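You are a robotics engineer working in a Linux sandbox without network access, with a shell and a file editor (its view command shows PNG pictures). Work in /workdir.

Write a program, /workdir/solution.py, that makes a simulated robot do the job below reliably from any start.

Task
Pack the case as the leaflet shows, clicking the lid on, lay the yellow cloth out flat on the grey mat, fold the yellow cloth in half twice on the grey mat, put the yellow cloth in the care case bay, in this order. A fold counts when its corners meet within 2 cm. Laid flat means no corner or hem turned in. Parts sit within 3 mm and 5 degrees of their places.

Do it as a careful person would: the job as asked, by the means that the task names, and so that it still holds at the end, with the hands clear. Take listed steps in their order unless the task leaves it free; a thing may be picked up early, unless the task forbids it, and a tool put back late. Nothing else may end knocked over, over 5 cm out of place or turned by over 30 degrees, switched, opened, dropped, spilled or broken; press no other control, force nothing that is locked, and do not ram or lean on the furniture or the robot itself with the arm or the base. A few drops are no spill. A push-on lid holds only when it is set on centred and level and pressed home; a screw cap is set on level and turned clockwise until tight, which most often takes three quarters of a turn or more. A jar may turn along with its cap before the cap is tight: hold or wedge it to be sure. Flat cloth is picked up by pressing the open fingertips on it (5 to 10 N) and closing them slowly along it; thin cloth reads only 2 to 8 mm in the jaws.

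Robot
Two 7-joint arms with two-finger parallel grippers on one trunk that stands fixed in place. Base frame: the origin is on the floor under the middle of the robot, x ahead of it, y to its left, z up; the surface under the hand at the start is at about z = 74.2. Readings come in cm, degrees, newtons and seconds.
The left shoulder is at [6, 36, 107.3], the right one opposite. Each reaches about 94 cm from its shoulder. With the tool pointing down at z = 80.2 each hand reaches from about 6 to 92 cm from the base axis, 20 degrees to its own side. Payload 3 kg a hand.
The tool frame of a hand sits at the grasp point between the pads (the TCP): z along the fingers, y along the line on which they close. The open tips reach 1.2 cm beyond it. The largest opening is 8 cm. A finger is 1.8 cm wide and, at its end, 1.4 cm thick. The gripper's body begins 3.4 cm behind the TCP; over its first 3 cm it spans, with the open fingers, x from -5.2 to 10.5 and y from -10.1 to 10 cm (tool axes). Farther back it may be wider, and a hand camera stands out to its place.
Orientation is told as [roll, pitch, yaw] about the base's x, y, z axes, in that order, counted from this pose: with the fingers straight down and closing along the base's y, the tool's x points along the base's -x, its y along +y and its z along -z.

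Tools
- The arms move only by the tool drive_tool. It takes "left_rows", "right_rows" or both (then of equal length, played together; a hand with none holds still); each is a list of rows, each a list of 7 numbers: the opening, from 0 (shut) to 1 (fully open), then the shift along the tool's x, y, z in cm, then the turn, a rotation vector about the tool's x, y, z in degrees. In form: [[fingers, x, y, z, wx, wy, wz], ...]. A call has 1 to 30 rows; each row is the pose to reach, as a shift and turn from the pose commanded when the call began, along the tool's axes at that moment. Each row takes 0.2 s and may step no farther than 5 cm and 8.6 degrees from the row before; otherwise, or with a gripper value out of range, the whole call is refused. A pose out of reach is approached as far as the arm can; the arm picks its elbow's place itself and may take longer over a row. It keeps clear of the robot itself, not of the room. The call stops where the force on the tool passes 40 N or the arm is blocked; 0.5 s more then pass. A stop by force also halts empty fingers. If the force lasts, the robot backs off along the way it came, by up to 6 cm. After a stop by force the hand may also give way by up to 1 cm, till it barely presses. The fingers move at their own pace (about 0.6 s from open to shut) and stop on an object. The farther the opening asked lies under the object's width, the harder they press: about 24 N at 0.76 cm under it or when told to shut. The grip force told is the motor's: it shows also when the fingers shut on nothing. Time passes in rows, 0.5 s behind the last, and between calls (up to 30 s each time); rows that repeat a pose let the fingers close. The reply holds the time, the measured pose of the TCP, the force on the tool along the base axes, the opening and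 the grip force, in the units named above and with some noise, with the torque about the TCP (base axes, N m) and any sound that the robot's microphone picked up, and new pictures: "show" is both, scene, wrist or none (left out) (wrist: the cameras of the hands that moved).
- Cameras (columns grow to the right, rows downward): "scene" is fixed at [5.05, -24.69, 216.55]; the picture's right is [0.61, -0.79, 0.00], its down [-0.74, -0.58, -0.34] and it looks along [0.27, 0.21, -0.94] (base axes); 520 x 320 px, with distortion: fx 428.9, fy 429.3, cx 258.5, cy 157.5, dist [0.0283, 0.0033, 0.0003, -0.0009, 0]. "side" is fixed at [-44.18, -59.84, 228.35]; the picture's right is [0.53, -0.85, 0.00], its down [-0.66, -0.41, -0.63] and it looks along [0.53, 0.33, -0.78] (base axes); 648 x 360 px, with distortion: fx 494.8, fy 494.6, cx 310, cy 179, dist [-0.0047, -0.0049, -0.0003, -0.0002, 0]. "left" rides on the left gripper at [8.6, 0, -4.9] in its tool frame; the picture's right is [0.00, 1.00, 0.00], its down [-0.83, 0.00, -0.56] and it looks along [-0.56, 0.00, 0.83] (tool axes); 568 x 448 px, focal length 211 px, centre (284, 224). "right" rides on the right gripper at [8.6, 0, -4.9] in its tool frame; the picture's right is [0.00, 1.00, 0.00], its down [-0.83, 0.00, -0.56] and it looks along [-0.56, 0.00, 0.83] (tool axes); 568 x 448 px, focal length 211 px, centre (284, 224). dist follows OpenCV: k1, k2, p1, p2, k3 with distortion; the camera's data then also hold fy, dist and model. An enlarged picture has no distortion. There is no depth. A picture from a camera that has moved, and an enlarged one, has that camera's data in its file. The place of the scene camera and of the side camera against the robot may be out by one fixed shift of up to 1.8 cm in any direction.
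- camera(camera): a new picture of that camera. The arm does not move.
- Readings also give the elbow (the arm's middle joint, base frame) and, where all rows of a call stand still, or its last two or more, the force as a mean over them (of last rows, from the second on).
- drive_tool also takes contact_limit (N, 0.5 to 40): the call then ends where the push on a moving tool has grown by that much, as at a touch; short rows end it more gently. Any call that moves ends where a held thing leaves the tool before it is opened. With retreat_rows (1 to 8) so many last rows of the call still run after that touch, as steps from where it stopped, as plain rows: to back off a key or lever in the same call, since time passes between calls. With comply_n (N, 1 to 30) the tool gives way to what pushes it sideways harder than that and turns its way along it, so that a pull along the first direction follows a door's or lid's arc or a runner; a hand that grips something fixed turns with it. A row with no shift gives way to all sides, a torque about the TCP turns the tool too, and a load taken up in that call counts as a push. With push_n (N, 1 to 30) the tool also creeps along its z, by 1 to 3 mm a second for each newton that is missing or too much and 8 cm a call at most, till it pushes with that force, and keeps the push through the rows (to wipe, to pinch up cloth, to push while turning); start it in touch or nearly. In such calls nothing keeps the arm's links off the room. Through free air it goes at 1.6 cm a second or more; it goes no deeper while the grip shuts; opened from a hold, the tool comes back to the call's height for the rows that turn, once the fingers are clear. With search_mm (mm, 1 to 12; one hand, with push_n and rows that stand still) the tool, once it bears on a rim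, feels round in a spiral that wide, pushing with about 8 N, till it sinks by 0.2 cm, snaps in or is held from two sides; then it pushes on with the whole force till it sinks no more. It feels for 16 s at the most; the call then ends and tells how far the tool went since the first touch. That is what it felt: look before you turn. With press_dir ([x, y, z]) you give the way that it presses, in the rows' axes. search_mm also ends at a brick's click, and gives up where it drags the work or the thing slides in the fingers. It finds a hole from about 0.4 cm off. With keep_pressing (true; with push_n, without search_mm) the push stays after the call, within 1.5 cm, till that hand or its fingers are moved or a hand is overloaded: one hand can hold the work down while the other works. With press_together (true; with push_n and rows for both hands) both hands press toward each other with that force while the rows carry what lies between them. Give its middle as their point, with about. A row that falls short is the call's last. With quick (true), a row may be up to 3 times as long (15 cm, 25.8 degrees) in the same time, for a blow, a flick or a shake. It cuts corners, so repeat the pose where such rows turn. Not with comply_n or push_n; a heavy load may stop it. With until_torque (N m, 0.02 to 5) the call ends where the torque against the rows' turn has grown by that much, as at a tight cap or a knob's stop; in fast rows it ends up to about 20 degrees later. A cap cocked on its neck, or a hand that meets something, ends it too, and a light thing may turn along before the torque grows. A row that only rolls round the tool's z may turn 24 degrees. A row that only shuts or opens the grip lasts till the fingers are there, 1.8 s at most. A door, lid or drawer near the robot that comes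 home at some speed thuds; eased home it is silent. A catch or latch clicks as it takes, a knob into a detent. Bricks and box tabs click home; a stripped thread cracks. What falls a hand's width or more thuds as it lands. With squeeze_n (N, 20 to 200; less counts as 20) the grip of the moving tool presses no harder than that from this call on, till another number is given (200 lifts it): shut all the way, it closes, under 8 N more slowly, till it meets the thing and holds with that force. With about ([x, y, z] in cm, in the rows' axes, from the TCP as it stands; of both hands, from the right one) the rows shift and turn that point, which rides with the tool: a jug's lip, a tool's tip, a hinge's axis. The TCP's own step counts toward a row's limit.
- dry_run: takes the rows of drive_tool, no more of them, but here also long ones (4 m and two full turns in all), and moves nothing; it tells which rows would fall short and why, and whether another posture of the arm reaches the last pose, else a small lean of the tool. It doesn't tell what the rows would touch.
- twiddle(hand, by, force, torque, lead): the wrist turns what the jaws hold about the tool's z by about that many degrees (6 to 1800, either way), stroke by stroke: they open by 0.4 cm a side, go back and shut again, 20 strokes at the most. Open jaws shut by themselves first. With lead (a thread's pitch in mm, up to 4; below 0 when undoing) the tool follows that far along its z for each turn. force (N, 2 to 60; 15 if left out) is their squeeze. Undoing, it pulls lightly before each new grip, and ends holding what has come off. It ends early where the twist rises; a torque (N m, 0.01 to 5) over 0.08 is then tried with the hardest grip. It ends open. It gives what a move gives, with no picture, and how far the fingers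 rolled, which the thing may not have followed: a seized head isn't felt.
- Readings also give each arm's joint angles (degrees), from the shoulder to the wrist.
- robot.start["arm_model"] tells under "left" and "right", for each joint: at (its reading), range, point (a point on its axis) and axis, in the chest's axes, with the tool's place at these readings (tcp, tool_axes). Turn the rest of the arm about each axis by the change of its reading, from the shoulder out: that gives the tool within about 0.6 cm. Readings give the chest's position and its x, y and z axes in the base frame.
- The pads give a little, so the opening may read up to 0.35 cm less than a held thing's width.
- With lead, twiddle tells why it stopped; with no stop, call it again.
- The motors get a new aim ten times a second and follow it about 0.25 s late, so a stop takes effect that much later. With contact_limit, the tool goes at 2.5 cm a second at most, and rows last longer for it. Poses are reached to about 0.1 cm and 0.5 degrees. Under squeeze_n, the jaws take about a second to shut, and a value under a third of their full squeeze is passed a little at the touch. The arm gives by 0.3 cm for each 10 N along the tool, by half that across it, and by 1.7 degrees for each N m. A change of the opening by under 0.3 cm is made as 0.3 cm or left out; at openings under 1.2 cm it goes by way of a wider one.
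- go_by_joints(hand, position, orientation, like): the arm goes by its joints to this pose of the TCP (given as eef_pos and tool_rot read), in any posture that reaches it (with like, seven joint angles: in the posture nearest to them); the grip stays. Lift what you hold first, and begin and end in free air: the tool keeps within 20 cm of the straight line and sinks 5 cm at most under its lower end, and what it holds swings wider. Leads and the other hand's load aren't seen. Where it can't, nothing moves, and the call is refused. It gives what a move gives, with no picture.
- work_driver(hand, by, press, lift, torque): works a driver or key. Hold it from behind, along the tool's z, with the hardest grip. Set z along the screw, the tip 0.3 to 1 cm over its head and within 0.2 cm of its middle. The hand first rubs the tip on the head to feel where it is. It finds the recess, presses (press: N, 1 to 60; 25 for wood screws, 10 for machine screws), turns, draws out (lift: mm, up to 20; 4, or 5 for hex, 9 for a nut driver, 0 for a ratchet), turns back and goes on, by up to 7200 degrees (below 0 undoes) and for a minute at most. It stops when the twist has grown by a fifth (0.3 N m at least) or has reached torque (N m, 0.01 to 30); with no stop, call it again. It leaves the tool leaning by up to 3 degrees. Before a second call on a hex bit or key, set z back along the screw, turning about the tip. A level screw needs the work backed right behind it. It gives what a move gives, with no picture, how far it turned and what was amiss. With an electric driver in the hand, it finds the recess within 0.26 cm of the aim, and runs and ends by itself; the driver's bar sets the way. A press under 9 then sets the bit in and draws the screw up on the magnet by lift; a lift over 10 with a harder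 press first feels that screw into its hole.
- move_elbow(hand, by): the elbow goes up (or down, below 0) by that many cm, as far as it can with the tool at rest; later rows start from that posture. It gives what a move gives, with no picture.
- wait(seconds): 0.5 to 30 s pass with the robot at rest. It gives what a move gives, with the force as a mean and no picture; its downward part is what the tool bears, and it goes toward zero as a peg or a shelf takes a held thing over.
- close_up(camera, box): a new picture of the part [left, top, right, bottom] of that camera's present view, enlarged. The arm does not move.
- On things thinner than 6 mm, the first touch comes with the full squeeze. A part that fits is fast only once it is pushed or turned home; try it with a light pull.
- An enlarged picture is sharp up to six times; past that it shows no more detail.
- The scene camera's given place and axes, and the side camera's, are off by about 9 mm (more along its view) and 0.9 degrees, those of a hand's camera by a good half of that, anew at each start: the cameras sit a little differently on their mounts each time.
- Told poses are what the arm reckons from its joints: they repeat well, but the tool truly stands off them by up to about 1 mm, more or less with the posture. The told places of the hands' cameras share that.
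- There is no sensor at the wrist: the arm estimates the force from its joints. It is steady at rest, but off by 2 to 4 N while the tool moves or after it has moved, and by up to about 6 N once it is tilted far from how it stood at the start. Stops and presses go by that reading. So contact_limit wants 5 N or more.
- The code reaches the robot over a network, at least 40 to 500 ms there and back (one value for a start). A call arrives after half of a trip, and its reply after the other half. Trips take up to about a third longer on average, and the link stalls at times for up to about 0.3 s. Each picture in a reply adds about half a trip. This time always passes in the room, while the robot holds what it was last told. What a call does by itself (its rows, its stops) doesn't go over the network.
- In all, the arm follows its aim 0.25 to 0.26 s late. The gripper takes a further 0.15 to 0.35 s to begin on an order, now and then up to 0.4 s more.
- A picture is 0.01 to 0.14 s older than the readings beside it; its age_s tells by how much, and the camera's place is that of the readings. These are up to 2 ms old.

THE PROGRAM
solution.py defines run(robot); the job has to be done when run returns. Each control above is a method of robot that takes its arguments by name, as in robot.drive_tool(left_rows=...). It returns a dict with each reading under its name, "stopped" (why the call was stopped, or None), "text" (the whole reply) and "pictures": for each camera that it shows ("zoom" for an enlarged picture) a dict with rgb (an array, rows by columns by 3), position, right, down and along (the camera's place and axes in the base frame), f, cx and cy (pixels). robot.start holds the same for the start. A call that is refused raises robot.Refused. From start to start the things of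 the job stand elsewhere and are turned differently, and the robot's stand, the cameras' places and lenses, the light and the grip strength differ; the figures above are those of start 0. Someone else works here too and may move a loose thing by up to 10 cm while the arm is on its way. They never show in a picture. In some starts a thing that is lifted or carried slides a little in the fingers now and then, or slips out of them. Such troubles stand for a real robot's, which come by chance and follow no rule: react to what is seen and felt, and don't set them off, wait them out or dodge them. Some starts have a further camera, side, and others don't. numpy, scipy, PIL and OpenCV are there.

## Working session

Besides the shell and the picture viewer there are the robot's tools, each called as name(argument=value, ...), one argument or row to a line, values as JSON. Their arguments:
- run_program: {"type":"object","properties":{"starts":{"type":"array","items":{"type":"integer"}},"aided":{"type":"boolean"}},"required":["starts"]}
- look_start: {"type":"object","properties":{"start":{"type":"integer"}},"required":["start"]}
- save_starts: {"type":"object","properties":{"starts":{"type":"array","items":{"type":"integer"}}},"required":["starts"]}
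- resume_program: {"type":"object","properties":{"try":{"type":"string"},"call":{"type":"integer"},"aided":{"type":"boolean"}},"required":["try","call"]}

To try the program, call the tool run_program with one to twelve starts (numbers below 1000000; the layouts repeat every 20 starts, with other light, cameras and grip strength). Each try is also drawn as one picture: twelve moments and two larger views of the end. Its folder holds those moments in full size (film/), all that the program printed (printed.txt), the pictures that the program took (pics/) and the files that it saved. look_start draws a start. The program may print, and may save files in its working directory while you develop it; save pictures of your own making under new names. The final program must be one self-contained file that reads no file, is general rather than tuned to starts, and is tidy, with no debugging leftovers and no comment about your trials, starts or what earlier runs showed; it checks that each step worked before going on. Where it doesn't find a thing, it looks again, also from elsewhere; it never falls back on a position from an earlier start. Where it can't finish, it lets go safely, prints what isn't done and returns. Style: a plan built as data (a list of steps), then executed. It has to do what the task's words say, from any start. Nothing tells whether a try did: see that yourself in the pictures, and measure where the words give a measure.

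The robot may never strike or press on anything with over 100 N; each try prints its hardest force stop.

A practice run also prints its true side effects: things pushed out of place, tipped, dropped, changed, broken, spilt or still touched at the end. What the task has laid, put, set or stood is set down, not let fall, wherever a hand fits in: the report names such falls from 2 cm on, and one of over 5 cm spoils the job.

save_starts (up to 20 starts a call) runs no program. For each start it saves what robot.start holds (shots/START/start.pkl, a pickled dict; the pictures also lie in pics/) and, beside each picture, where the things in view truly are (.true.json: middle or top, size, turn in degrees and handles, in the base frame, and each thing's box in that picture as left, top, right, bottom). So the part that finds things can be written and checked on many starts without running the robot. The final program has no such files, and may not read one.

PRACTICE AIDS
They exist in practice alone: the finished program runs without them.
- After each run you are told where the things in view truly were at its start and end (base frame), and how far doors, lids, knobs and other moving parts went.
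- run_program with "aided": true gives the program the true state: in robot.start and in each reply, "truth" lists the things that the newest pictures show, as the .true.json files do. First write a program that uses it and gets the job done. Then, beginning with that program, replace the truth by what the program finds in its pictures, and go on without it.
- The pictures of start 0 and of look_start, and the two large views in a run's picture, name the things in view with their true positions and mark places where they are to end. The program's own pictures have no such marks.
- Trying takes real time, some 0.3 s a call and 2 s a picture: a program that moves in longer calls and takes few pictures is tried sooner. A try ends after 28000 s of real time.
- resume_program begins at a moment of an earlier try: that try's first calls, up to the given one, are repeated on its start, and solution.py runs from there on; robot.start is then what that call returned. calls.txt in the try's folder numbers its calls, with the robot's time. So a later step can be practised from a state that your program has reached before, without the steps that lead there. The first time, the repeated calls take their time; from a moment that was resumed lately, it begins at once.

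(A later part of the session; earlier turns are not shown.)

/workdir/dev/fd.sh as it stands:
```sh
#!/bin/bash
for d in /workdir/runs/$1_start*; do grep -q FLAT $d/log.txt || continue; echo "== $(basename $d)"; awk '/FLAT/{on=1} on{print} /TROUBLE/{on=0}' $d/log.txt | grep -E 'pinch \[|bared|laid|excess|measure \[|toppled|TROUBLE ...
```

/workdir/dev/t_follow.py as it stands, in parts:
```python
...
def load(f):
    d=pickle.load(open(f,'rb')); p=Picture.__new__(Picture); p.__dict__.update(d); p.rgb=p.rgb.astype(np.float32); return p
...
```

View /workdir/runs/110_start113/film/08_625s.png

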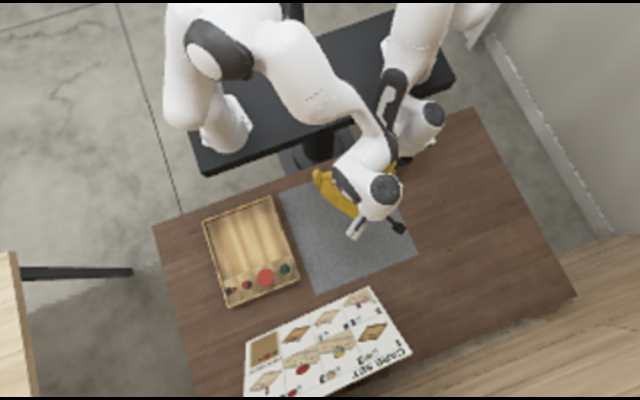

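```bash
cd /workdir && awk '$1+0>=499 && $1+0<=660' runs/110_start113/log.txt | grep -v elbows | cut -c1-170 | awk '/crowded/{c++; if(c>1)next} !/crowded/{c=0} {print}'; cat > dev/t_k.py <<'E'
import glob,pickle,sys,numpy as np
np.set_printoptions(precision=1,suppress=True)
for s,a,b in ((113,491,630),(119,435,600)):
    for f in sorted(glob.glob('runs/110_start%d/look*.pkl'%s)):
        d=pickle.load(open(f,'rb'))
        if a-1<d['clock']<b: print(s,f,d['clock'],d['pose'])
E
python3 dev/t_k.py; ls runs/110_start119/film
```

```text
 499.2  827    crowded row 2 (row 2: the arm would meet the other arm; short by 2.8 cm and 0.0 degrees) [[16.31, 21.49, 134.71], [18.79, -20.61, 133.1]]
 510.1  850     STOP row 2 (row 2: the arm would meet the other arm; short by 2.8 cm and 0.0 degrees) None
 510.1  850 press: not there
 510.9  852    crowded row 1 (row 1: the arm would meet the other arm; short by 2.0 cm and 0.0 degrees) [[16.31, 21.59, 134.69], [18.61, -20.61, 133.19]]
 523.6  891     STOP row 1 (row 1: the arm would meet the other arm; short by 2.0 cm and 0.0 degrees) None
 526.3  903    look 42 right
 526.3  903    take right 90.0 true 2 0.2
 528.7  911    crowded row 8 (row 8: the arm would meet the other arm; short by 1.2 cm and 0.0 degrees) [[16.31, 21.5, 134.69], [15.11, -17.21, 132.39]]
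 546.6  962     STOP row 2 (row 2: the arm would meet the other arm; short by 3.0 cm and 0.0 degrees) None
 546.6  962 press: not there
 547.4  964    crowded row 1 (row 1: the arm would meet the other arm; short by 2.0 cm and 0.0 degrees) [[16.31, 21.5, 134.69], [18.1, -20.1, 133.2]]
 560.1  997     STOP row 1 (row 1: the arm would meet the other arm; short by 2.0 cm and 0.0 degrees) None
 563.0 1005    look 43 right
 563.0 1005    take right -180.0 true 2 0.3
 567.5 1017    crowded row 2 (row 2: the arm would meet the other arm; short by 2.8 cm and 0.0 degrees) [[16.31, 21.5, 134.69], [18.6, -20.9, 133.4]]
 581.2 1056     STOP row 2 (row 2: the arm would meet the other arm; short by 2.8 cm and 0.0 degrees) None
 581.2 1056 press: not there
 582.0 1059    crowded row 1 (row 1: the arm would meet the other arm; short by 2.0 cm and 0.0 degrees) [[16.31, 21.5, 134.69], [18.8, -21.19, 133.5]]
 594.6 1101     STOP row 1 (row 1: the arm would meet the other arm; short by 2.0 cm and 0.0 degrees) None
 597.4 1110    look 44 right
 597.4 1110    take right -135.0 true 2 0.2
 601.0 1125    crowded row 2 (row 2: the arm would meet the other arm; short by 2.8 cm and 0.0 degrees) [[16.31, 21.5, 134.69], [18.3, -20.39, 133.2]]
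 614.6 1163     STOP row 2 (row 2: the arm would meet the other arm; short by 3.0 cm and 0.0 degrees) None
 614.6 1163 press: not there
 615.4 1165    crowded row 1 (row 1: the arm would meet the other arm; short by 2.0 cm and 0.0 degrees) [[16.31, 21.5, 134.69], [17.91, -19.8, 133.1]]
 628.1 1198     STOP row 1 (row 1: the arm would meet the other arm; short by 2.0 cm and 0.0 degrees) None
 630.8 1206    look 45 right
 630.8 1206 step failed
 645.3 1227    look 46 right
 645.3 1227 spread [[49.3,4.7,0.1],[38.0,19.4,-0.1],[54.8,-3.2,0.1],[29.8,-12.2,0.1]] 0.56 2.9 {}
 645.3 1227    hem [1.99 1.32 6.17 4.31] 0.55 0 0
 645.3 1227 lay again 35.83 1 1.32 False
 645.3 1227    take left -90.0 true 1 1.1
 658.1 1245 press ('l', array([38.46, 16.37, -9.17,  0.  ]), array([-0.02,  0.01,  0.16]), np.float64(1.6))
113 runs/110_start113/look041.pkl 491.0 [58.2  2.7 93.  45.1 24.2  0. ]
113 runs/110_start113/look042.pkl 526.3 [ 51.6  -2.2  94.  121.    0.1   0.3]
113 runs/110_start113/look043.pkl 563.0 [51.7 -2.4 94.2 76.   0.   0.1]
113 runs/110_start113/look044.pkl 597.4 [ 51.2  -2.4  93.8 166.3  -0.1  -0.1]
119 runs/110_start119/look036.pkl 435.4 [60.5  0.8 93.1 45.2 23.9  0.1]
119 runs/110_start119/look037.pkl 472.4 [ 60.4   1.   89.6 140.1   0.   -0.1]
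119 runs/110_start119/look038.pkl 507.8 [60.5  0.8 89.5 95.1  0.2 -0.2]
119 runs/110_start119/look039.pkl 545.6 [ 60.1   1.   90.2 185.6   0.2  -0.1]
119 runs/110_start119/look040.pkl 596.4 [60.6  0.9 85.8 49.8  0.3  0.2]
00_0s.png
01_41s.png
02_100s.png
03_148s.png
04_217s.png
05_303s.png
06_465s.png
07_639s.png
08_788s.png
09_921s.png
10_1134s.png
11_1323s.png
```

```bash
cd /workdir && for s in 115 119 110; do echo "== $s"; awk '/DONE lay/{on=1} on{print} /TROUBLE/{if(on)exit}' runs/110_start$s/log.txt | grep -E 'hung|laid|measure \[|bared|line|pinch|press|TROUBLE' | sed -E 's/array//g; s/np.float64//g; s/  +/ /g' | cut -c1-170; done; echo; dev/fd.sh 110 | cut -c1-700
```

```text
== 115
 876.7 1681 press ('l', ([42.93, -7.24, 0.02, 0. ]), ([-0.01, -0.11, 0.15]), (2.4)) ('r', ([69.63, -6.9 , 0.13, 0. ]), ([ 0.12, -0.02, 0.2 ]), (4.3))
 884.4 1708 pinch [('left', 0.2), ('right', 0.2)]
 884.4 1708 pinched [[41.4,4.9,0.6],[41.7,-19.9,0.1],[71.5,-19.4,0.1],[70.6,5.4,0.1]] 0.86 2.4 {}
 924.3 1815 hung [[41.6,4.9,0.4],[42.4,-10.1,0.1],[71.8,-7.3,0.1],[70.6,5.2,0.1]] 0.5 11.4 {}
 943.5 1866 laid [[41.3,1.4,0.4],[42.4,-9.8,0.0],[71.5,-5.7,0.1],[70.3,1.6,0.1]] 0.49 2.8 {}
 959.3 1882 measure [[41.3,1.3,0.6],[42.4,-9.8,0.1],[71.5,-5.7,0.1],[70.3,1.6,0.1]] 0.51 1.9 {}
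 977.0 1896 line 1.23 1.67
 977.0 1896 bared 0.00 0.00 [[41.3,1.3,0.6],[42.4,-9.8,0.1],[71.5,-5.7,0.1],[70.3,1.6,0.1]] 0.51 1.9 {}
 982.1 1904 press ('l', ([ 56.08, -0.75, -89.16, 0. ]), ([-0.02, -0.01, 0.12]), (4.0))
 986.4 1912 line 1.3 1.57
 986.4 1912 bared 1.33 0.00 [[41.8,0.9,0.9],[42.4,-9.8,0.1],[71.5,-5.7,0.1],[70.1,1.1,0.1]] 0.48 1.9 {}
 992.7 1924 press ('l', ([ 56.11, -1.93, -89.16, 0. ]), ([ 0.1 , -0.05, 0.12]), (4.4))
 997.2 1932 line 1.27 2.26
 997.2 1932 bared 1.33 0.00 [[42.2,0.7,1.0],[42.4,-9.8,0.1],[71.5,-5.8,0.1],[69.7,0.9,0.1]] 0.46 2.0 {}
1002.2 1943 press ('l', ([ 56.17, -3.14, -89.16, 0. ]), ([ 0.01, -0.02, 0.17]), (3.3))
1006.5 1953 line 1.26 1.01
1006.5 1953 bared 1.33 0.13 [[42.9,0.3,0.8],[42.5,-9.8,0.0],[71.3,-6.0,0.1],[69.4,0.3,0.1]] 0.45 2.7 {}
1029.8 1974 press ('l', ([ 56.16, -1.72, -89.16, -28. ]), ([ 0.08, -0.2 , 0.12]), (3.0)) ('r', ([ 56.08, -13.35, 90.72, -13. ]), ([-0. , 0.09, 0.06]), (2.8))
1038.0 1998 pinch [('left', 0.2), ('right', 0.35)]
1038.0 1998 pinched [[43.8,-0.4,0.7],[42.7,-9.8,0.1],[70.6,-6.9,0.1],[68.0,-0.3,0.1]] 0.42 3.9 {}
1052.7 2018 line 1.38 1.25
1052.7 2018 bared 0.00 0.00 [[43.7,0.1,0.6],[42.4,-9.9,0.1],[70.9,-7.3,0.1],[70.1,-1.2,0.1]] 0.43 2.9 {}
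1057.7 2026 press ('l', ([ 56.18, -3.9 , -89.16, 0. ]), ([ 0.05, -0. , 0.12]), (3.2))
1062.2 2033 line 1.33 0.89
1062.2 2033 bared 1.70 0.00 [[44.5,-0.3,0.8],[42.3,-9.9,0.1],[71.0,-7.3,0.1],[69.7,-1.5,0.1]] 0.42 3.0 {23:5.9}
1067.2 2042 press ('l', ([ 56.28, -5.39, -89.16, 0. ]), ([ 0.06, -0.03, 0.16]), (3.8))
1071.7 2049 line 1.2 1.19
1071.7 2049 bared 1.70 0.09 [[45.7,-0.9,0.7],[42.2,-9.9,0.1],[70.9,-8.1,0.1],[69.4,-2.4,0.1]] 0.43 2.9 {23:5.9}
1076.7 2057 press ('l', ([ 56.42, -6.79, -89.16, 0. ]), ([ 0.05, -0.04, 0.15]), (4.4))
1081.0 2065 line 1.29 1.42
1081.0 2065 bared 1.36 0.00 [[46.3,-1.8,0.5],[42.5,-10.4,0.1],[70.8,-8.2,0.1],[69.1,-2.8,0.1]] 0.41 3.3 {23:5.7}
1105.3 2085 press ('l', ([ 56.57, -5.58, -89.16, -28. ]), ([-0.02, -0.1 , 0.12]), (2.2)) ('r', ([ 55.86, -16.48, 90.72, -13. ]), ([-0.05, 0.09, 0.12]), (4.7))
1112.8 2106 pinch [('left', 0.23), ('right', 0.31)]
1112.8 2106 pinched [[45.9,-2.0,0.6],[42.6,-10.7,0.1],[70.1,-9.2,0.1],[67.0,-3.4,0.1]] 0.4 4.3 {}
1121.4 2121 TROUBLE fold the cloth in half again the strip could not be pinched
== 119
 758.0 1592 press ('l', ([42.74, -7.31, 0.12, 0. ]), ([0.01, 0.03, 0.12]), (3.1)) ('r', ([69.7 , -7.25, 1.08, 0. ]), ([0. , 0.02, 0.13]), (4.3))
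 767.0 1619 pinch [('left', 0.25), ('right', 0.2)]
 767.0 1619 pinched [[41.0,5.2,0.1],[70.4,5.1,0.5],[71.1,-19.7,0.1],[41.8,-19.8,0.2]] 0.87 2.5 {}
 819.0 1796 hung [[41.3,5.1,0.1],[70.5,5.0,0.2],[71.8,-5.6,0.1],[43.0,-9.5,0.1]] 0.46 11.9 {}
 848.2 1868 laid [[40.9,1.3,0.1],[70.3,1.6,0.4],[71.1,-5.0,0.1],[42.9,-8.5,0.1]] 0.47 2.7 {}
 864.3 1886 measure [[40.9,1.2,0.1],[70.3,1.6,0.4],[71.1,-5.0,0.1],[42.9,-8.5,0.1]] 0.51 1.8 {}
 874.0 1893 line 1.33 0.67
 874.0 1893 bared 0.00 0.00 [[40.9,1.2,0.1],[70.3,1.6,0.4],[71.1,-5.0,0.1],[42.9,-8.5,0.1]] 0.51 1.8 {}
 879.3 1902 press ('l', ([ 55.98, -0.89, -89.52, 0. ]), ([-0.04, -0.01, 0.2 ]), (3.6))
 883.9 1911 line 1.37 1.66
 883.9 1911 bared 1.33 0.02 [[41.2,1.1,0.1],[69.9,1.4,0.4],[71.2,-5.0,0.1],[42.9,-8.5,0.1]] 0.49 1.8 {}
 889.1 1922 press ('l', ([ 55.98, -1.92, -89.52, 0. ]), ([ 0.01, -0.02, 0.18]), (3.9))
 893.7 1931 line 1.37 2.3
 893.7 1931 bared 1.06 0.00 [[41.5,0.7,0.1],[69.7,1.0,0.3],[71.3,-5.0,0.1],[42.9,-8.5,0.0]] 0.46 2.1 {}
 898.9 1938 press ('l', ([ 55.99, -2.7 , -89.52, 0. ]), ([0.04, 0.04, 0.19]), (5.0))
 903.5 1947 line 1.19 2.16
 903.5 1947 bared 1.33 0.00 [[42.1,0.2,0.1],[69.2,0.7,0.4],[71.2,-5.4,0.1],[42.9,-8.5,0.1]] 0.43 3.1 {}
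 926.4 1966 press ('l', ([ 56.05, -2.08, -89.52, -28. ]), ([ 0.1 , -0.15, 0.15]), (4.7)) ('r', ([ 56.09, -12.7 , 89.25, -13. ]), ([0.07, 0.09, 0.1 ]), (2.2))
 943.9 2010 pinch [('left', 0.2), ('right', 0.33)]
 943.9 2010 pinched [[43.3,-0.2,0.1],[67.8,0.4,0.2],[70.8,-5.6,0.1],[42.9,-8.4,0.1]] 0.41 4.2 {}
 964.8 2044 line 1.16 0.43
 964.8 2044 bared 0.00 0.00 [[42.0,-0.6,0.1],[69.5,-0.1,0.2],[71.0,-5.9,0.1],[42.4,-8.3,0.1]] 0.43 3.0 {12:6.0}
 969.6 2053 press ('l', ([ 56.07, -4.36, -89.52, 0. ]), ([ 0.01, -0. , 1.67]), (5.0))
 974.4 2063 line 1.35 2.49
 974.4 2063 bared 1.70 1.88 [[41.6,-0.5,0.1],[69.6,-0.2,0.4],[71.0,-5.9,0.1],[42.4,-8.3,0.1]] 0.48 2.2 {12:5.9}
 997.7 2081 press ('l', ([ 56.06, -1.56, -89.52, -28. ]), ([ 0.02, -0.11, 0.11]), (3.3)) ('r', ([ 56.09, -14.08, 89.25, -13. ]), ([0.01, 0.09, 0.06]), (3.5))
1004.8 2101 pinch [('left', 0.2), ('right', 0.38)]
1004.8 2101 pinched [[43.2,-0.3,0.1],[68.1,-0.5,0.1],[70.4,-6.4,0.1],[42.6,-8.2,0.1]] 0.44 3.8 {}
1013.9 2116 TROUBLE fold the cloth in half again the strip could not be pinched
== 110
 654.0 1027 press ('l', ([42.06, 3.25, -0.93, 0. ]), ([-0. , 0. , 0.15]), (4.5)) ('r', ([68.6 , 3.53, -0.17, 0. ]), ([0.01, 0.06, 0.15]), (3.7))
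 666.8 1066 pinch [('left', 0.2), ('right', 0.24)]
 666.8 1066 pinched [[70.3,-8.8,0.8],[40.9,-8.9,0.1],[40.7,16.0,0.1],[69.8,16.2,0.1]] 0.88 2.7 {}
 694.2 1161 hung [[71.2,-6.1,0.7],[41.9,-7.9,0.1],[40.8,15.9,0.1],[69.8,16.3,0.1]] 0.81 5.5 {}
 724.8 1258 laid [[71.8,-2.4,0.4],[42.8,-5.9,0.1],[41.4,11.7,0.1],[70.3,11.5,0.1]] 0.55 2.8 {}
 751.3 1300 measure [[71.8,-2.4,0.4],[42.8,-6.0,0.1],[41.4,11.7,0.1],[70.3,11.5,0.1]] 0.55 1.8 {}
 751.3 1300 TROUBLE fold the cloth in half the corners of the cloth do not meet

== 110_start100
 pinch [left, 0.2, right, 0.2]| laid 2.8 {01:1.6,23:0.8}| measure 1.3 {01:1.6,23:0.8}| excess [0.59 0.23] 0.98| bared 0.00 0.00 1.3 {01:1.6,23:0.8}| bared 1.33 0.88 1.4 {01:2.0,23:0.4}| pinch [left, 0.38, right, 0.21]| laid 3.4 {01:1.7,02:1.4,12:1.9,03:1.0,13:1.3,23:1.6}| toppled 3.0 {01:1.6,02:1.1,12:1.8,03:0.9,13:1.2,23:1.2}| measure 1.7 {01:1.6,02:1.1,12:1.8,03:0.9,13:1.2,23:1.2}| excess [0.53 0.23] 0.99| measure 1.7 {01:1.6,02:1.1,12:1.8,03:0.9,13:1.2,23:1.2}| excess [0.6 0.28] 0.98| pinch [right, 0.43]| towed 3.8 {01:1.5,02:1.1,12:1.5,03:0.9,13:1.1,23:0.9}| towed 4.6 {01:1.5,02:0.8,12:1.6,03:0.9,13:1.3,23:0.9}| towed 3.4 {01:1.5,02:0.7,12:1.5,03:0.8,13:1.3,23:0.6}| toppled 3.1 {01:1.5,0
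== 110_start104
 pinch [left, 0.22, right, 0.22]| laid 2.7 {12:0.9,03:1.1}| measure 1.3 {12:0.8,03:1.2}| excess [0.31 0.18] 0.99| bared 0.00 0.00 1.3 {12:0.8,03:1.2}| bared 1.33 1.01 1.2 {12:1.2,03:1.1}| pinch [left, 0.43, right, 0.32]| laid 3.3 {01:1.6,02:1.8,12:1.1,03:1.6,13:0.9,23:0.5}| toppled 2.6 {01:1.1,02:1.1,12:1.0,03:1.0,13:1.0,23:0.5}| measure 1.8 {01:1.1,02:1.1,12:1.0,03:1.0,13:1.0,23:0.5}| excess [0.4 0.5] 0.98| measure 1.8 {01:1.1,02:1.1,12:1.0,03:1.0,13:1.0,23:0.5}| excess [0.43 0.47] 0.98| pinch [right, 0.43]| towed 3.4 {01:1.3,02:1.3,12:1.0,03:1.2,13:1.1,23:0.5}| towed 4.7 {01:1.2,02:1.2,12:1.0,03:1.1,13:1.0,23:0.5}| towed 3.4 {01:0.9,02:1.0,12:0.7,03:0.9,13:0.6,23:0.6}| toppled 3.2 {01:0.9,
== 110_start107
 pinch [left, 0.22, right, 0.22]| laid 2.9 {12:0.7,03:0.6}| measure 1.5 {12:0.7,03:0.7}| excess [0.7 0.28] 0.98| bared 0.00 0.00 1.5 {12:0.7,03:0.7}| bared 1.33 0.78 1.0 {12:0.4,03:0.9}| pinch [left, 0.34, right, 0.24]| laid 3.7 {01:0.5,02:0.3,12:0.5,03:1.9,13:1.8,23:1.9}| toppled 3.1 {01:0.5,02:0.4,12:0.5,03:1.5,13:1.4,23:1.5}| measure 1.9 {01:0.5,02:0.5,12:0.6,03:1.5,13:1.4,23:1.5}| excess [0.38 0.27] 0.98| measure 1.9 {01:0.5,02:0.5,12:0.6,03:1.5,13:1.4,23:1.5}| excess [0.36 0.25] 0.98| pinch [right, 0.48]| towed 3.7 {01:0.5,02:0.5,12:0.9,03:0.9,13:0.6,23:1.2}| towed 4.5 {01:0.5,02:0.4,12:0.7,03:0.6,13:0.5,23:0.8}| towed 3.8 {01:0.4,02:0.5,12:0.6,03:0.4,13:0.2,23:0.8}| toppled 3.3 {01:0.4
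== 110_start109
 pinch [left, 0.21, right, 0.23]| laid 2.8 {01:0.9,23:0.9}| measure 1.7 {01:0.9,23:0.9}| excess [0.8 0.27] 0.97| bared 0.00 0.00 1.7 {01:0.9,23:0.9}| bared 1.33 0.66 1.2 {01:0.5,23:1.3}| pinch [left, 0.46, right, 0.29]| laid 3.3 {01:1.7,02:1.5,12:1.5,03:1.0,13:1.6,23:1.6}| toppled 3.1 {01:1.2,02:1.0,12:1.2,03:1.1,13:1.5,23:1.7}| measure 1.9 {01:1.2,02:1.0,12:1.2,03:1.1,13:1.4,23:1.6}| excess [0.73 0.31] 0.98| measure 1.9 {01:1.2,02:1.0,12:1.2,03:1.1,13:1.4,23:1.6}| excess [0.72 0.38] 0.97| pinch [right, 0.48]| towed 3.5 {01:1.0,02:1.0,12:1.3,03:1.0,13:1.6,23:1.4}| towed 4.4 {01:0.9,02:0.7,12:1.3,03:1.1,13:1.6,23:1.5}| towed 3.2 {01:0.7,02:0.8,12:1.3,03:1.0,13:1.1,23:1.4}| toppled 3.0 {01:0.7
== 110_start110
 pinch [left, 0.2, right, 0.24]| laid 2.8 {}| measure 1.8 {}| excess [0.88 3.23] 0.88| TROUBLE fold the cloth in half the corners of the cloth do not meet| pinch [left, 0.2, right, 0.24]| laid 2.7 {01:0.8,23:0.3}| measure 1.4 {01:0.8,23:0.3}| excess [0.77 0.2 ] 0.98| bared 0.00 0.00 1.4 {01:0.8,23:0.3}| bared 1.33 0.81 1.1 {01:1.3,23:0.2}| pinch [left, 0.36, right, 0.15]| laid 3.6 {01:1.0,02:2.4,12:1.4,03:2.2,13:1.3,23:1.1}| toppled 2.8 {01:1.1,02:2.0,12:1.0,03:2.0,13:1.2,23:0.7}| measure 2.7 {01:1.1,02:2.1,12:1.0,03:2.1,13:1.2,23:0.8}| excess [0.45 0.05] 0.97| measure 2.7 {01:1.1,02:2.1,12:1.0,03:2.1,13:1.2,23:0.8}| excess [0.4 0.01] 0.97| pinch [right, 0.54]| towed 3.1 {01:1.0,02:2.2,12:1.
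== 110_start113
 pinch [left, 0.21, right, 0.21]| laid 2.8 {12:0.9,03:0.4}| measure 1.1 {12:0.9,03:0.4}| excess [0.2 0.1] 0.99| bared 0.00 0.00 1.1 {12:0.9,03:0.4}| bared 1.33 0.58 1.3 {12:0.9,03:0.2}| bared 0.50 0.58 1.3 {12:0.9,03:0.2}| pinch [left, 0.47, right, 0.36]| laid 3.3 {01:1.5,02:0.9,12:0.9,03:0.4,13:1.3,23:0.8}| toppled 2.8 {01:1.4,02:0.9,12:0.8,03:0.3,13:1.2,23:0.8}| measure 1.8 {01:1.4,02:0.9,12:0.8,03:0.3,13:1.2,23:0.8}| excess [0.36 0.36] 0.98| measure 1.8 {01:1.4,02:0.9,12:0.8,03:0.3,13:1.2,23:0.8}| excess [0.31 0.37] 0.99| pinch [right, 0.49]| towed 3.8 {01:1.2,02:1.3,12:0.5,03:0.7,13:1.0,23:0.8}| towed 4.2 {01:0.9,02:1.0,12:0.4,03:0.3,13:0.9,23:0.8}| towed 3.6 {01:0.8,02:0.9,12:0.4,03:0.3
== 110_start114
 pinch [left, 0.23, right, 0.19]| laid 2.9 {12:0.4,03:0.5}| measure 1.1 {12:0.4,03:0.4}| excess [0.34 0.35] 0.98| bared 0.00 0.00 1.1 {12:0.4,03:0.4}| bared 1.33 0.72 0.9 {12:0.6,03:0.1}| pinch [left, 0.49, right, 0.34]| laid 3.3 {01:1.0,02:1.1,12:0.4,03:0.9,13:0.3,23:0.4}| toppled 2.9 {01:0.6,02:0.6,12:0.3,03:0.6,13:0.3,23:0.2}| measure 1.7 {01:0.6,02:0.6,12:0.3,03:0.6,13:0.3,23:0.2}| excess [0.54 0.3 ] 0.98| measure 1.7 {01:0.6,02:0.6,12:0.3,03:0.6,13:0.3,23:0.2}| excess [0.57 0.3 ] 0.98| pinch [right, 0.46]| towed 3.4 {01:0.8,02:0.7,12:0.2,03:0.8,13:0.5,23:0.4}| towed 4.5 {01:0.5,02:0.4,12:0.2,03:0.7,13:0.4,23:0.4}| towed 3.4 {01:0.5,02:0.2,12:0.3,03:0.4,13:0.5,23:0.3}| toppled 3.1 {01:0.
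== 110_start115
 pinch [left, 0.2, right, 0.2]| laid 2.8 {}| measure 1.9 {}| excess [1.11 0.12] 0.96| bared 0.00 0.00 1.9 {}| bared 1.33 0.00 1.9 {}| bared 1.33 0.00 2.0 {}| bared 1.33 0.13 2.7 {}| pinch [left, 0.2, right, 0.35]| bared 0.00 0.00 2.9 {}| bared 1.70 0.00 3.0 {23:5.9}| bared 1.70 0.09 2.9 {23:5.9}| bared 1.36 0.00 3.3 {23:5.7}| pinch [left, 0.23, right, 0.31]| TROUBLE fold the cloth in half again the strip could not be pinched|
== 110_start116
 pinch [left, 0.23, right, 0.23]| laid 2.8 {01:1.1,23:0.5}| measure 1.1 {01:1.1,23:0.5}| excess [0.43 0.08] 0.99| bared 0.00 0.00 1.1 {01:1.1,23:0.5}| bared 1.33 1.08 1.2 {01:1.2,23:1.1}| pinch [left, 0.29, right, 0.21]| laid 3.4 {01:1.1,02:1.3,12:0.4,03:1.4,13:0.8,23:1.2}| toppled 2.8 {01:0.8,02:0.8,12:0.4,03:1.0,13:0.9,23:1.2}| measure 1.5 {01:0.8,02:0.8,12:0.4,03:1.0,13:0.9,23:1.2}| excess [0.67 0.17] 0.98| measure 1.5 {01:0.8,02:0.8,12:0.4,03:1.0,13:0.9,23:1.2}| excess [0.74 0.2 ] 0.97| pinch [right, 0.29]| towed 3.4 {01:1.1,02:1.1,12:0.5,03:1.0,13:0.7,23:1.2}| towed 4.6 {01:0.9,02:0.8,12:0.5,03:1.0,13:0.8,23:1.2}| towed 3.5 {01:0.6,02:0.8,12:0.4,03:1.0,13:0.9,23:1.3}| toppled 3.2 {01:0.
== 110_start118
 TROUBLE fold the cloth in half the cloth could not be pinched| TROUBLE fold the cloth in half the cloth could not be pinched| TROUBLE fold the cloth in half the cloth could not be pinched| TROUBLE fold the cloth in half the cloth could not be pinched| TROUBLE fold the cloth in half the cloth could not be pinched|
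== 110_start119
 pinch [left, 0.25, right, 0.2]| laid 2.7 {}| measure 1.8 {}| excess [1.01 0.08] 0.95| bared 0.00 0.00 1.8 {}| bared 1.33 0.02 1.8 {}| bared 1.06 0.00 2.1 {}| bared 1.33 0.00 3.1 {}| pinch [left, 0.2, right, 0.33]| bared 0.00 0.00 3.0 {12:6.0}| bared 1.70 1.88 2.2 {12:5.9}| pinch [left, 0.2, right, 0.38]| TROUBLE fold the cloth in half again the strip could not be pinched|
```

View /workdir/runs/110_start119/shots.png

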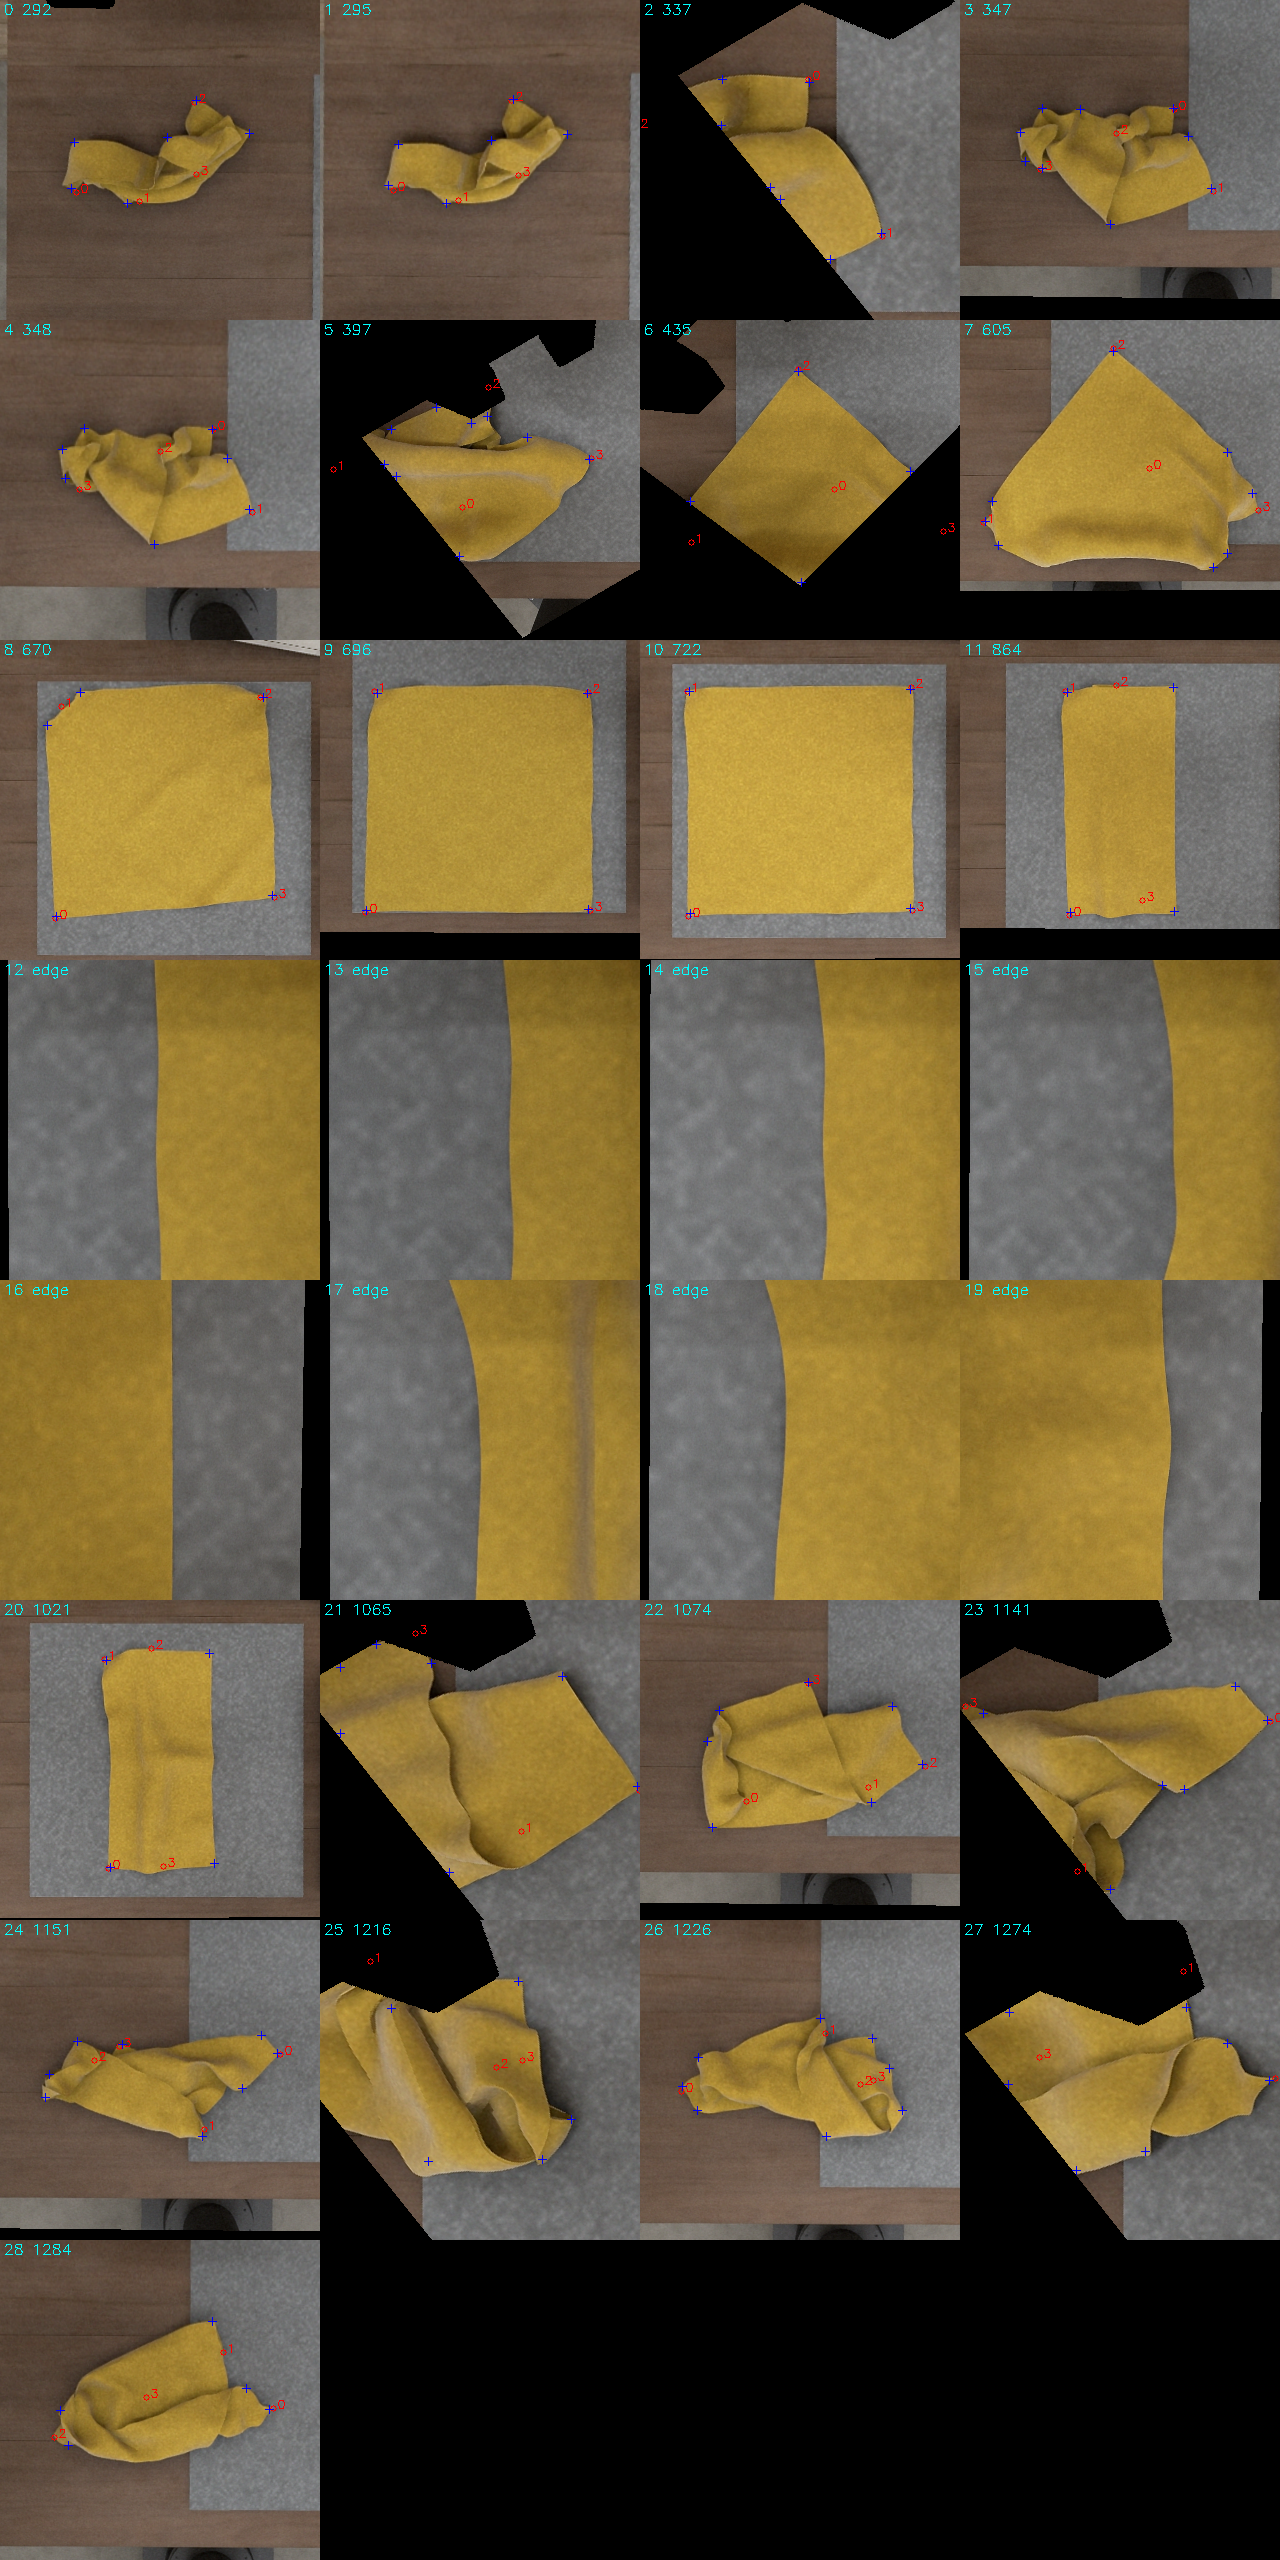

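```bash
cd /workdir && wc -l src/*.py && cat dev/mkfull.sh && cat src/s60_cloth_hands.py
```

```text
    22 src/s00_head.py
   236 src/s10_geom.py
   296 src/s20_parts.py
   134 src/s30_cloth.py
   216 src/s40_rig.py
   179 src/s45_bench.py
   441 src/s50_pack.py
   207 src/s60_cloth_hands.py
   373 src/s70_spread.py
   186 src/s80_fold.py
    50 src/s90_plan.py
  2340 total
#!/bin/bash
cd /workdir; cat src/s[0-9]*.py dev/devhead.py dev/chead.py ${1:-dev/full.py} > solution.py; python3 -m py_compile solution.py; date
# ---------------------------------------------------------------- the job: handling cloth

CLOTH_SIDE = 29.4
GATHER = 5.0  # opening from which the fingers gather flat cloth


def tilted(place, axis, degrees):
    """The pose leant about a level axis through the TCP."""
    axes = turn(degrees * at(axis, 0.0)) @ attitude(*place[3:])
    roll, pitch, yaw = Rotation.from_matrix(axes @ attitude()).as_euler("xyz", degrees=True)
    return pose(place, place[2], place[3] + wrap(yaw - place[3]), pitch, roll)


class Draper:
    """Looks at the cloth, and pinches, slides, carries and lays it."""

    def __init__(self, bench):
        self.bench, self.rig = bench, bench.rig
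        self.last_seen = None  # where to look for the cloth first
        self.outline = None    # as of the last survey
        self.slack = 0.0       # how much closer together than planned the hands carry it, after it was drawn taut

    # looking

    def outline_from(self, hand, centre, height, radius, yaw=0.0, pitch=24.0):
        bench = self.bench
        picture = bench.view(hand, at(centre, bench.table), height, yaw, pitch, radius, straight_down=True)
        outline = Outline(picture, centre, bench.floor_at(centre) + 0.2, radius + 10)
        shown(picture, outline)
        return outline

    def survey(self, radius=26.0):
        """The cloth's whole outline, from right above it."""
        bench = self.bench
        others = [bench.mat.world(2.0, left) for left in (30, 0, -28)]
        centre = others.pop(0) if self.last_seen is None else self.last_seen
        outline = None
        for attempt in range(7):
            hand = "left" if centre[1] > bench.mat.origin[1] + 12 else "right"
            try:
                outline = self.outline_from(hand, centre, 43, radius, -40 * SIDE[hand] * (attempt // 2 % 2), 18.0)
            except Trouble:
                if not others:
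                    break
                centre = others.pop(0)
            else:
                if outline.whole and np.linalg.norm(outline.centre - centre) < 7:
                    break
                centre = outline.centre
            radius = 36.0
        if outline is None:
            raise Trouble("the cloth was not found")
        self.last_seen, self.outline = outline.centre, outline
        return outline

    # poses

    def aloft(self, hand, xy, height, yaw, splay=0.0):
        """The pose this high over the mat, as upright as the arm's reach allows, or splayed to the hand's own side."""
        z = self.bench.mat_top + height
        place = tilted(pose(xy, z, yaw), (-SIDE[hand], 0.0), splay)
        wrist = place[:3] - WRIST * attitude(*place[3:])[:, 2]
        outward = wrist[:2] - self.rig.shoulder[hand]
        distance = np.linalg.norm(outward)
        reach = np.sqrt((REACH + 1) ** 2 - max(wrist[2] - self.rig.shoulder_height, 12) ** 2)
        lean = np.arcsin(np.clip((np.clip(distance, NEAREST, reach) - distance) / WRIST, -0.8, 0.8))
        return tilted(place, left_of(unit(outward)), np.degrees(lean))

    def touching(self, hand, xy, yaw, pitch=None):
        """The pose with both fingertips on the surface at xy; by default as upright as the arm's reach allows."""
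        pitch = np.clip(self.rig.lean(hand, xy, yaw), -30, 35) if pitch is None else pitch
        slant = np.radians(pitch)
        return pose(xy, self.bench.floor_at(xy) + TIP * np.cos(slant) + 0.9 * abs(np.sin(slant)), yaw, pitch)

    def can_touch(self, hand, xy, yaw):
        """Whether the hand gets there, clear of the case's walls and of the parts in it."""
        bench, rig = self.bench, self.rig
        here = Frame(np.asarray(xy[:2]), yaw)
        ahead, aside = np.abs(here.local(bench.case_walls())).T
        near = [min(gap_to_box(here.local(foot), part.radius, (-3.6, 3.6), (-10.1, 10.1)),
                    gap_to_box(here.local(foot), part.radius, (-10.5, 5.2), (-3.5, 3.5)))
                for part, foot in bench.feet.items() if foot[2] + part.height > bench.floor_at(xy) + 4.2]
        return (-30 < rig.lean(hand, xy, yaw) < 35 and abs(yaw - rig.easy_yaw(hand, xy)) < 150 and min(near, default=9) > 0.2
                and not np.any((ahead < 1.5) & (aside < GATHER / 2 + 2.2)))

    def straddles(self, touch, opening):
        """Whether the edge of the mat runs between the fingers, where they would snag on it."""
        tips = Frame(touch[:2], touch[3]).world(np.array([-0.9, 0.9, -0.9, 0.9]), (opening / 2 + 1.4) * np.array([-1, -1, 1, 1]))
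        return len(set(np.abs(self.bench.mat.local(tips)).max(1) < MAT_SIDE / 2)) > 1

    # handling

    def press(self, touches, opening):
        """Sets the fingertips down in these poses, lightly. False if a hand does not get there."""
        bench, rig = self.bench, self.rig
        for hand, touch in touches.items():
            rig.opening[hand] = opening
            hover = raised(touch, bench.table + 12)
            if np.abs(rig.pose(hand) - hover)[[0, 1, 3]].max() > 8:
                if len(touches) == 1:
                    bench.give_room(hand, hover)
                else:
                    hover = self.aloft(hand, touch[:2] + [0, 8 * SIDE[hand]], 12, touch[3])
                bench.fly(hand, hover)
        for hand, touch in touches.items():
            rig.go(hand, raised(touch, rig.pose(hand)[2]), raised(touch, touch[2] + 1.8))
        if any(np.linalg.norm((rig.pose(hand) - touch)[:3]) > 4.5 for hand, touch in touches.items()):
            note("press: not there")
            return False
        rig.move({hand: [raised(touch, touch[2] + 0.35)] for hand, touch in touches.items()}, step=0.3, rest=1, contact_limit=8)
        rig.play({hand: [rig.pose(hand)] * 5 for hand in touches}, push_n=4)
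        note("press", *[(hand[0], touch[[0, 1, 3, 4]], (rig.pose(hand) - touch)[:3], rig.force(hand)[2]) for hand, touch in touches.items()])
        return True

    def rise(self, hands, by, **options):
        self.rig.move({hand: [raised(self.rig.pose(hand), self.rig.pose(hand)[2] + by)] for hand in hands}, **options)

    def step_aside(self, hands):
        for hand in sorted(hands, key=SIDE.get):
            self.rig.go(hand, self.rig.pose(hand) + pose((0, 14 * SIDE[hand]), 6))

    def holds(self):
        """Whether the cloth is still in all hands that had it."""
        lost = {hand for hand in self.bench.holding if self.rig.width(hand) < 0.1}
        if lost:
            note("CLOTH LOST", lost, [self.rig.pose(hand)[:3] for hand in lost])
            self.rig.set_opening(lost, 2.0)
        self.bench.holding -= lost
        return not lost

    def pinch(self, touches, opening=GATHER, anchor=np.zeros(2), push=7, least=None):
        """Presses the open fingertips on the cloth and closes them along it. True if all these hands then hold it.

        The finger toward a unit `anchor` keeps its place, and the other one does the gathering; a longer one draws it that way.
        `least` gives, for hands that need several layers, the thickness that shows that they have them.
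        """
        rig = self.rig
        if not self.press(touches, opening):
            return False
        rig.close_along(touches, [*np.linspace(opening, 1.3, max(7, int(1.5 * opening))), 1.3, 1.3], anchor, push_n=push)
        for hand in touches:
            rig.opening[hand] = 0.0
        rig.move({hand: [rig.pose(hand) + pose(0.45 * anchor / max(np.linalg.norm(anchor), 1), 0.12)] for hand in touches}, rest=4)
        self.rise(touches, 0.8, step=1.0, rest=2)
        rig.play({hand: [rig.pose(hand)] * 2 for hand in touches})
        note("pinch", [(hand, rig.width(hand)) for hand in touches]); cloth_note("   pinched")
        self.bench.holding |= set(touches)
        return self.holds() and all(rig.width(hand) > (least or {}).get(hand, 0.13) for hand in touches)

    def unpinch(self, opening=GATHER):
        """Undoes a pinch on the spot: the fingertips smooth the gathered cloth out again."""
        hands = list(self.bench.holding)
        if hands:
            self.rise(hands, -0.8, step=0.4)
            self.rig.close_along(hands, [*np.linspace(1.3, opening, 7), opening], push_n=5)
            self.release(hands, opening)

    def slide(self, touches, ends, opening=0.0):
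        """Presses the fingertips on the cloth and draws its top layer along, to the places `ends`."""
        rig = self.rig
        if not self.press(touches, opening):
            return
        for _ in range(2):
            if not rig.move({hand: [np.r_[ends[hand], rig.pose(hand)[2:]]] for hand in touches}, step=0.7, rest=1, push_n=5):
                break
        self.rise(touches, 6.0, step=2.5)

    def carry(self, *stations, step=3.0):
        """Takes the hands that hold the cloth through these stations. False once one of them has lost it."""
        for station in stations:
            middle = np.mean(list(station.values()), 0)
            for _ in range(3):
                paths = {hand: [place + pose(self.slack / 2 * unit((middle - place)[:2]), 0.0) if len(station) > 1 else place]
                         for hand, place in station.items()}
                stopped = self.rig.move(paths, step=step, smooth=True, rest=1)
                if not self.holds():
                    return False
                if not stopped:
                    break
                self.slack += 2.0 * ("force" in stopped)
        return True

    def drape(self, station, length, drag=3.0, low=TIP + 1.0):
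        """Lets the cloth hang, and lays it down trailing behind the hands.

        `station(short, height)` gives the hands' poses that far short of where they end.
        `length` is how far the cloth hangs below the TCP.
        """
        run = length - 2.2 + drag
        if not self.carry(station(run, length + 3.5)):
            return False
        self.rig.play({hand: [self.rig.pose(hand)] * 3 for hand in self.bench.holding})
        cloth_note("   hung"); note("   ", [(self.rig.width(h), self.rig.force(h)) for h in self.bench.holding])
        return self.carry(station(run - 2.0, length), station(4.0, low + 3.0), station(0.0, low), step=2.5)

    def release(self, hands=None, opening=4.0):
        hands = list(self.bench.holding if hands is None else hands)
        high = {hand: [raised(self.rig.pose(hand), self.bench.table + 4)] for hand in hands
                if self.rig.pose(hand)[2] > self.bench.table + 5}
        if high:
            self.rig.move(high, step=2.5, rest=1)
        if hands:
            self.rig.set_opening(hands, opening)
            self.bench.holding -= set(hands)
            self.rise(hands, 8.0, step=2.0)
        self.slack = 0.0
```

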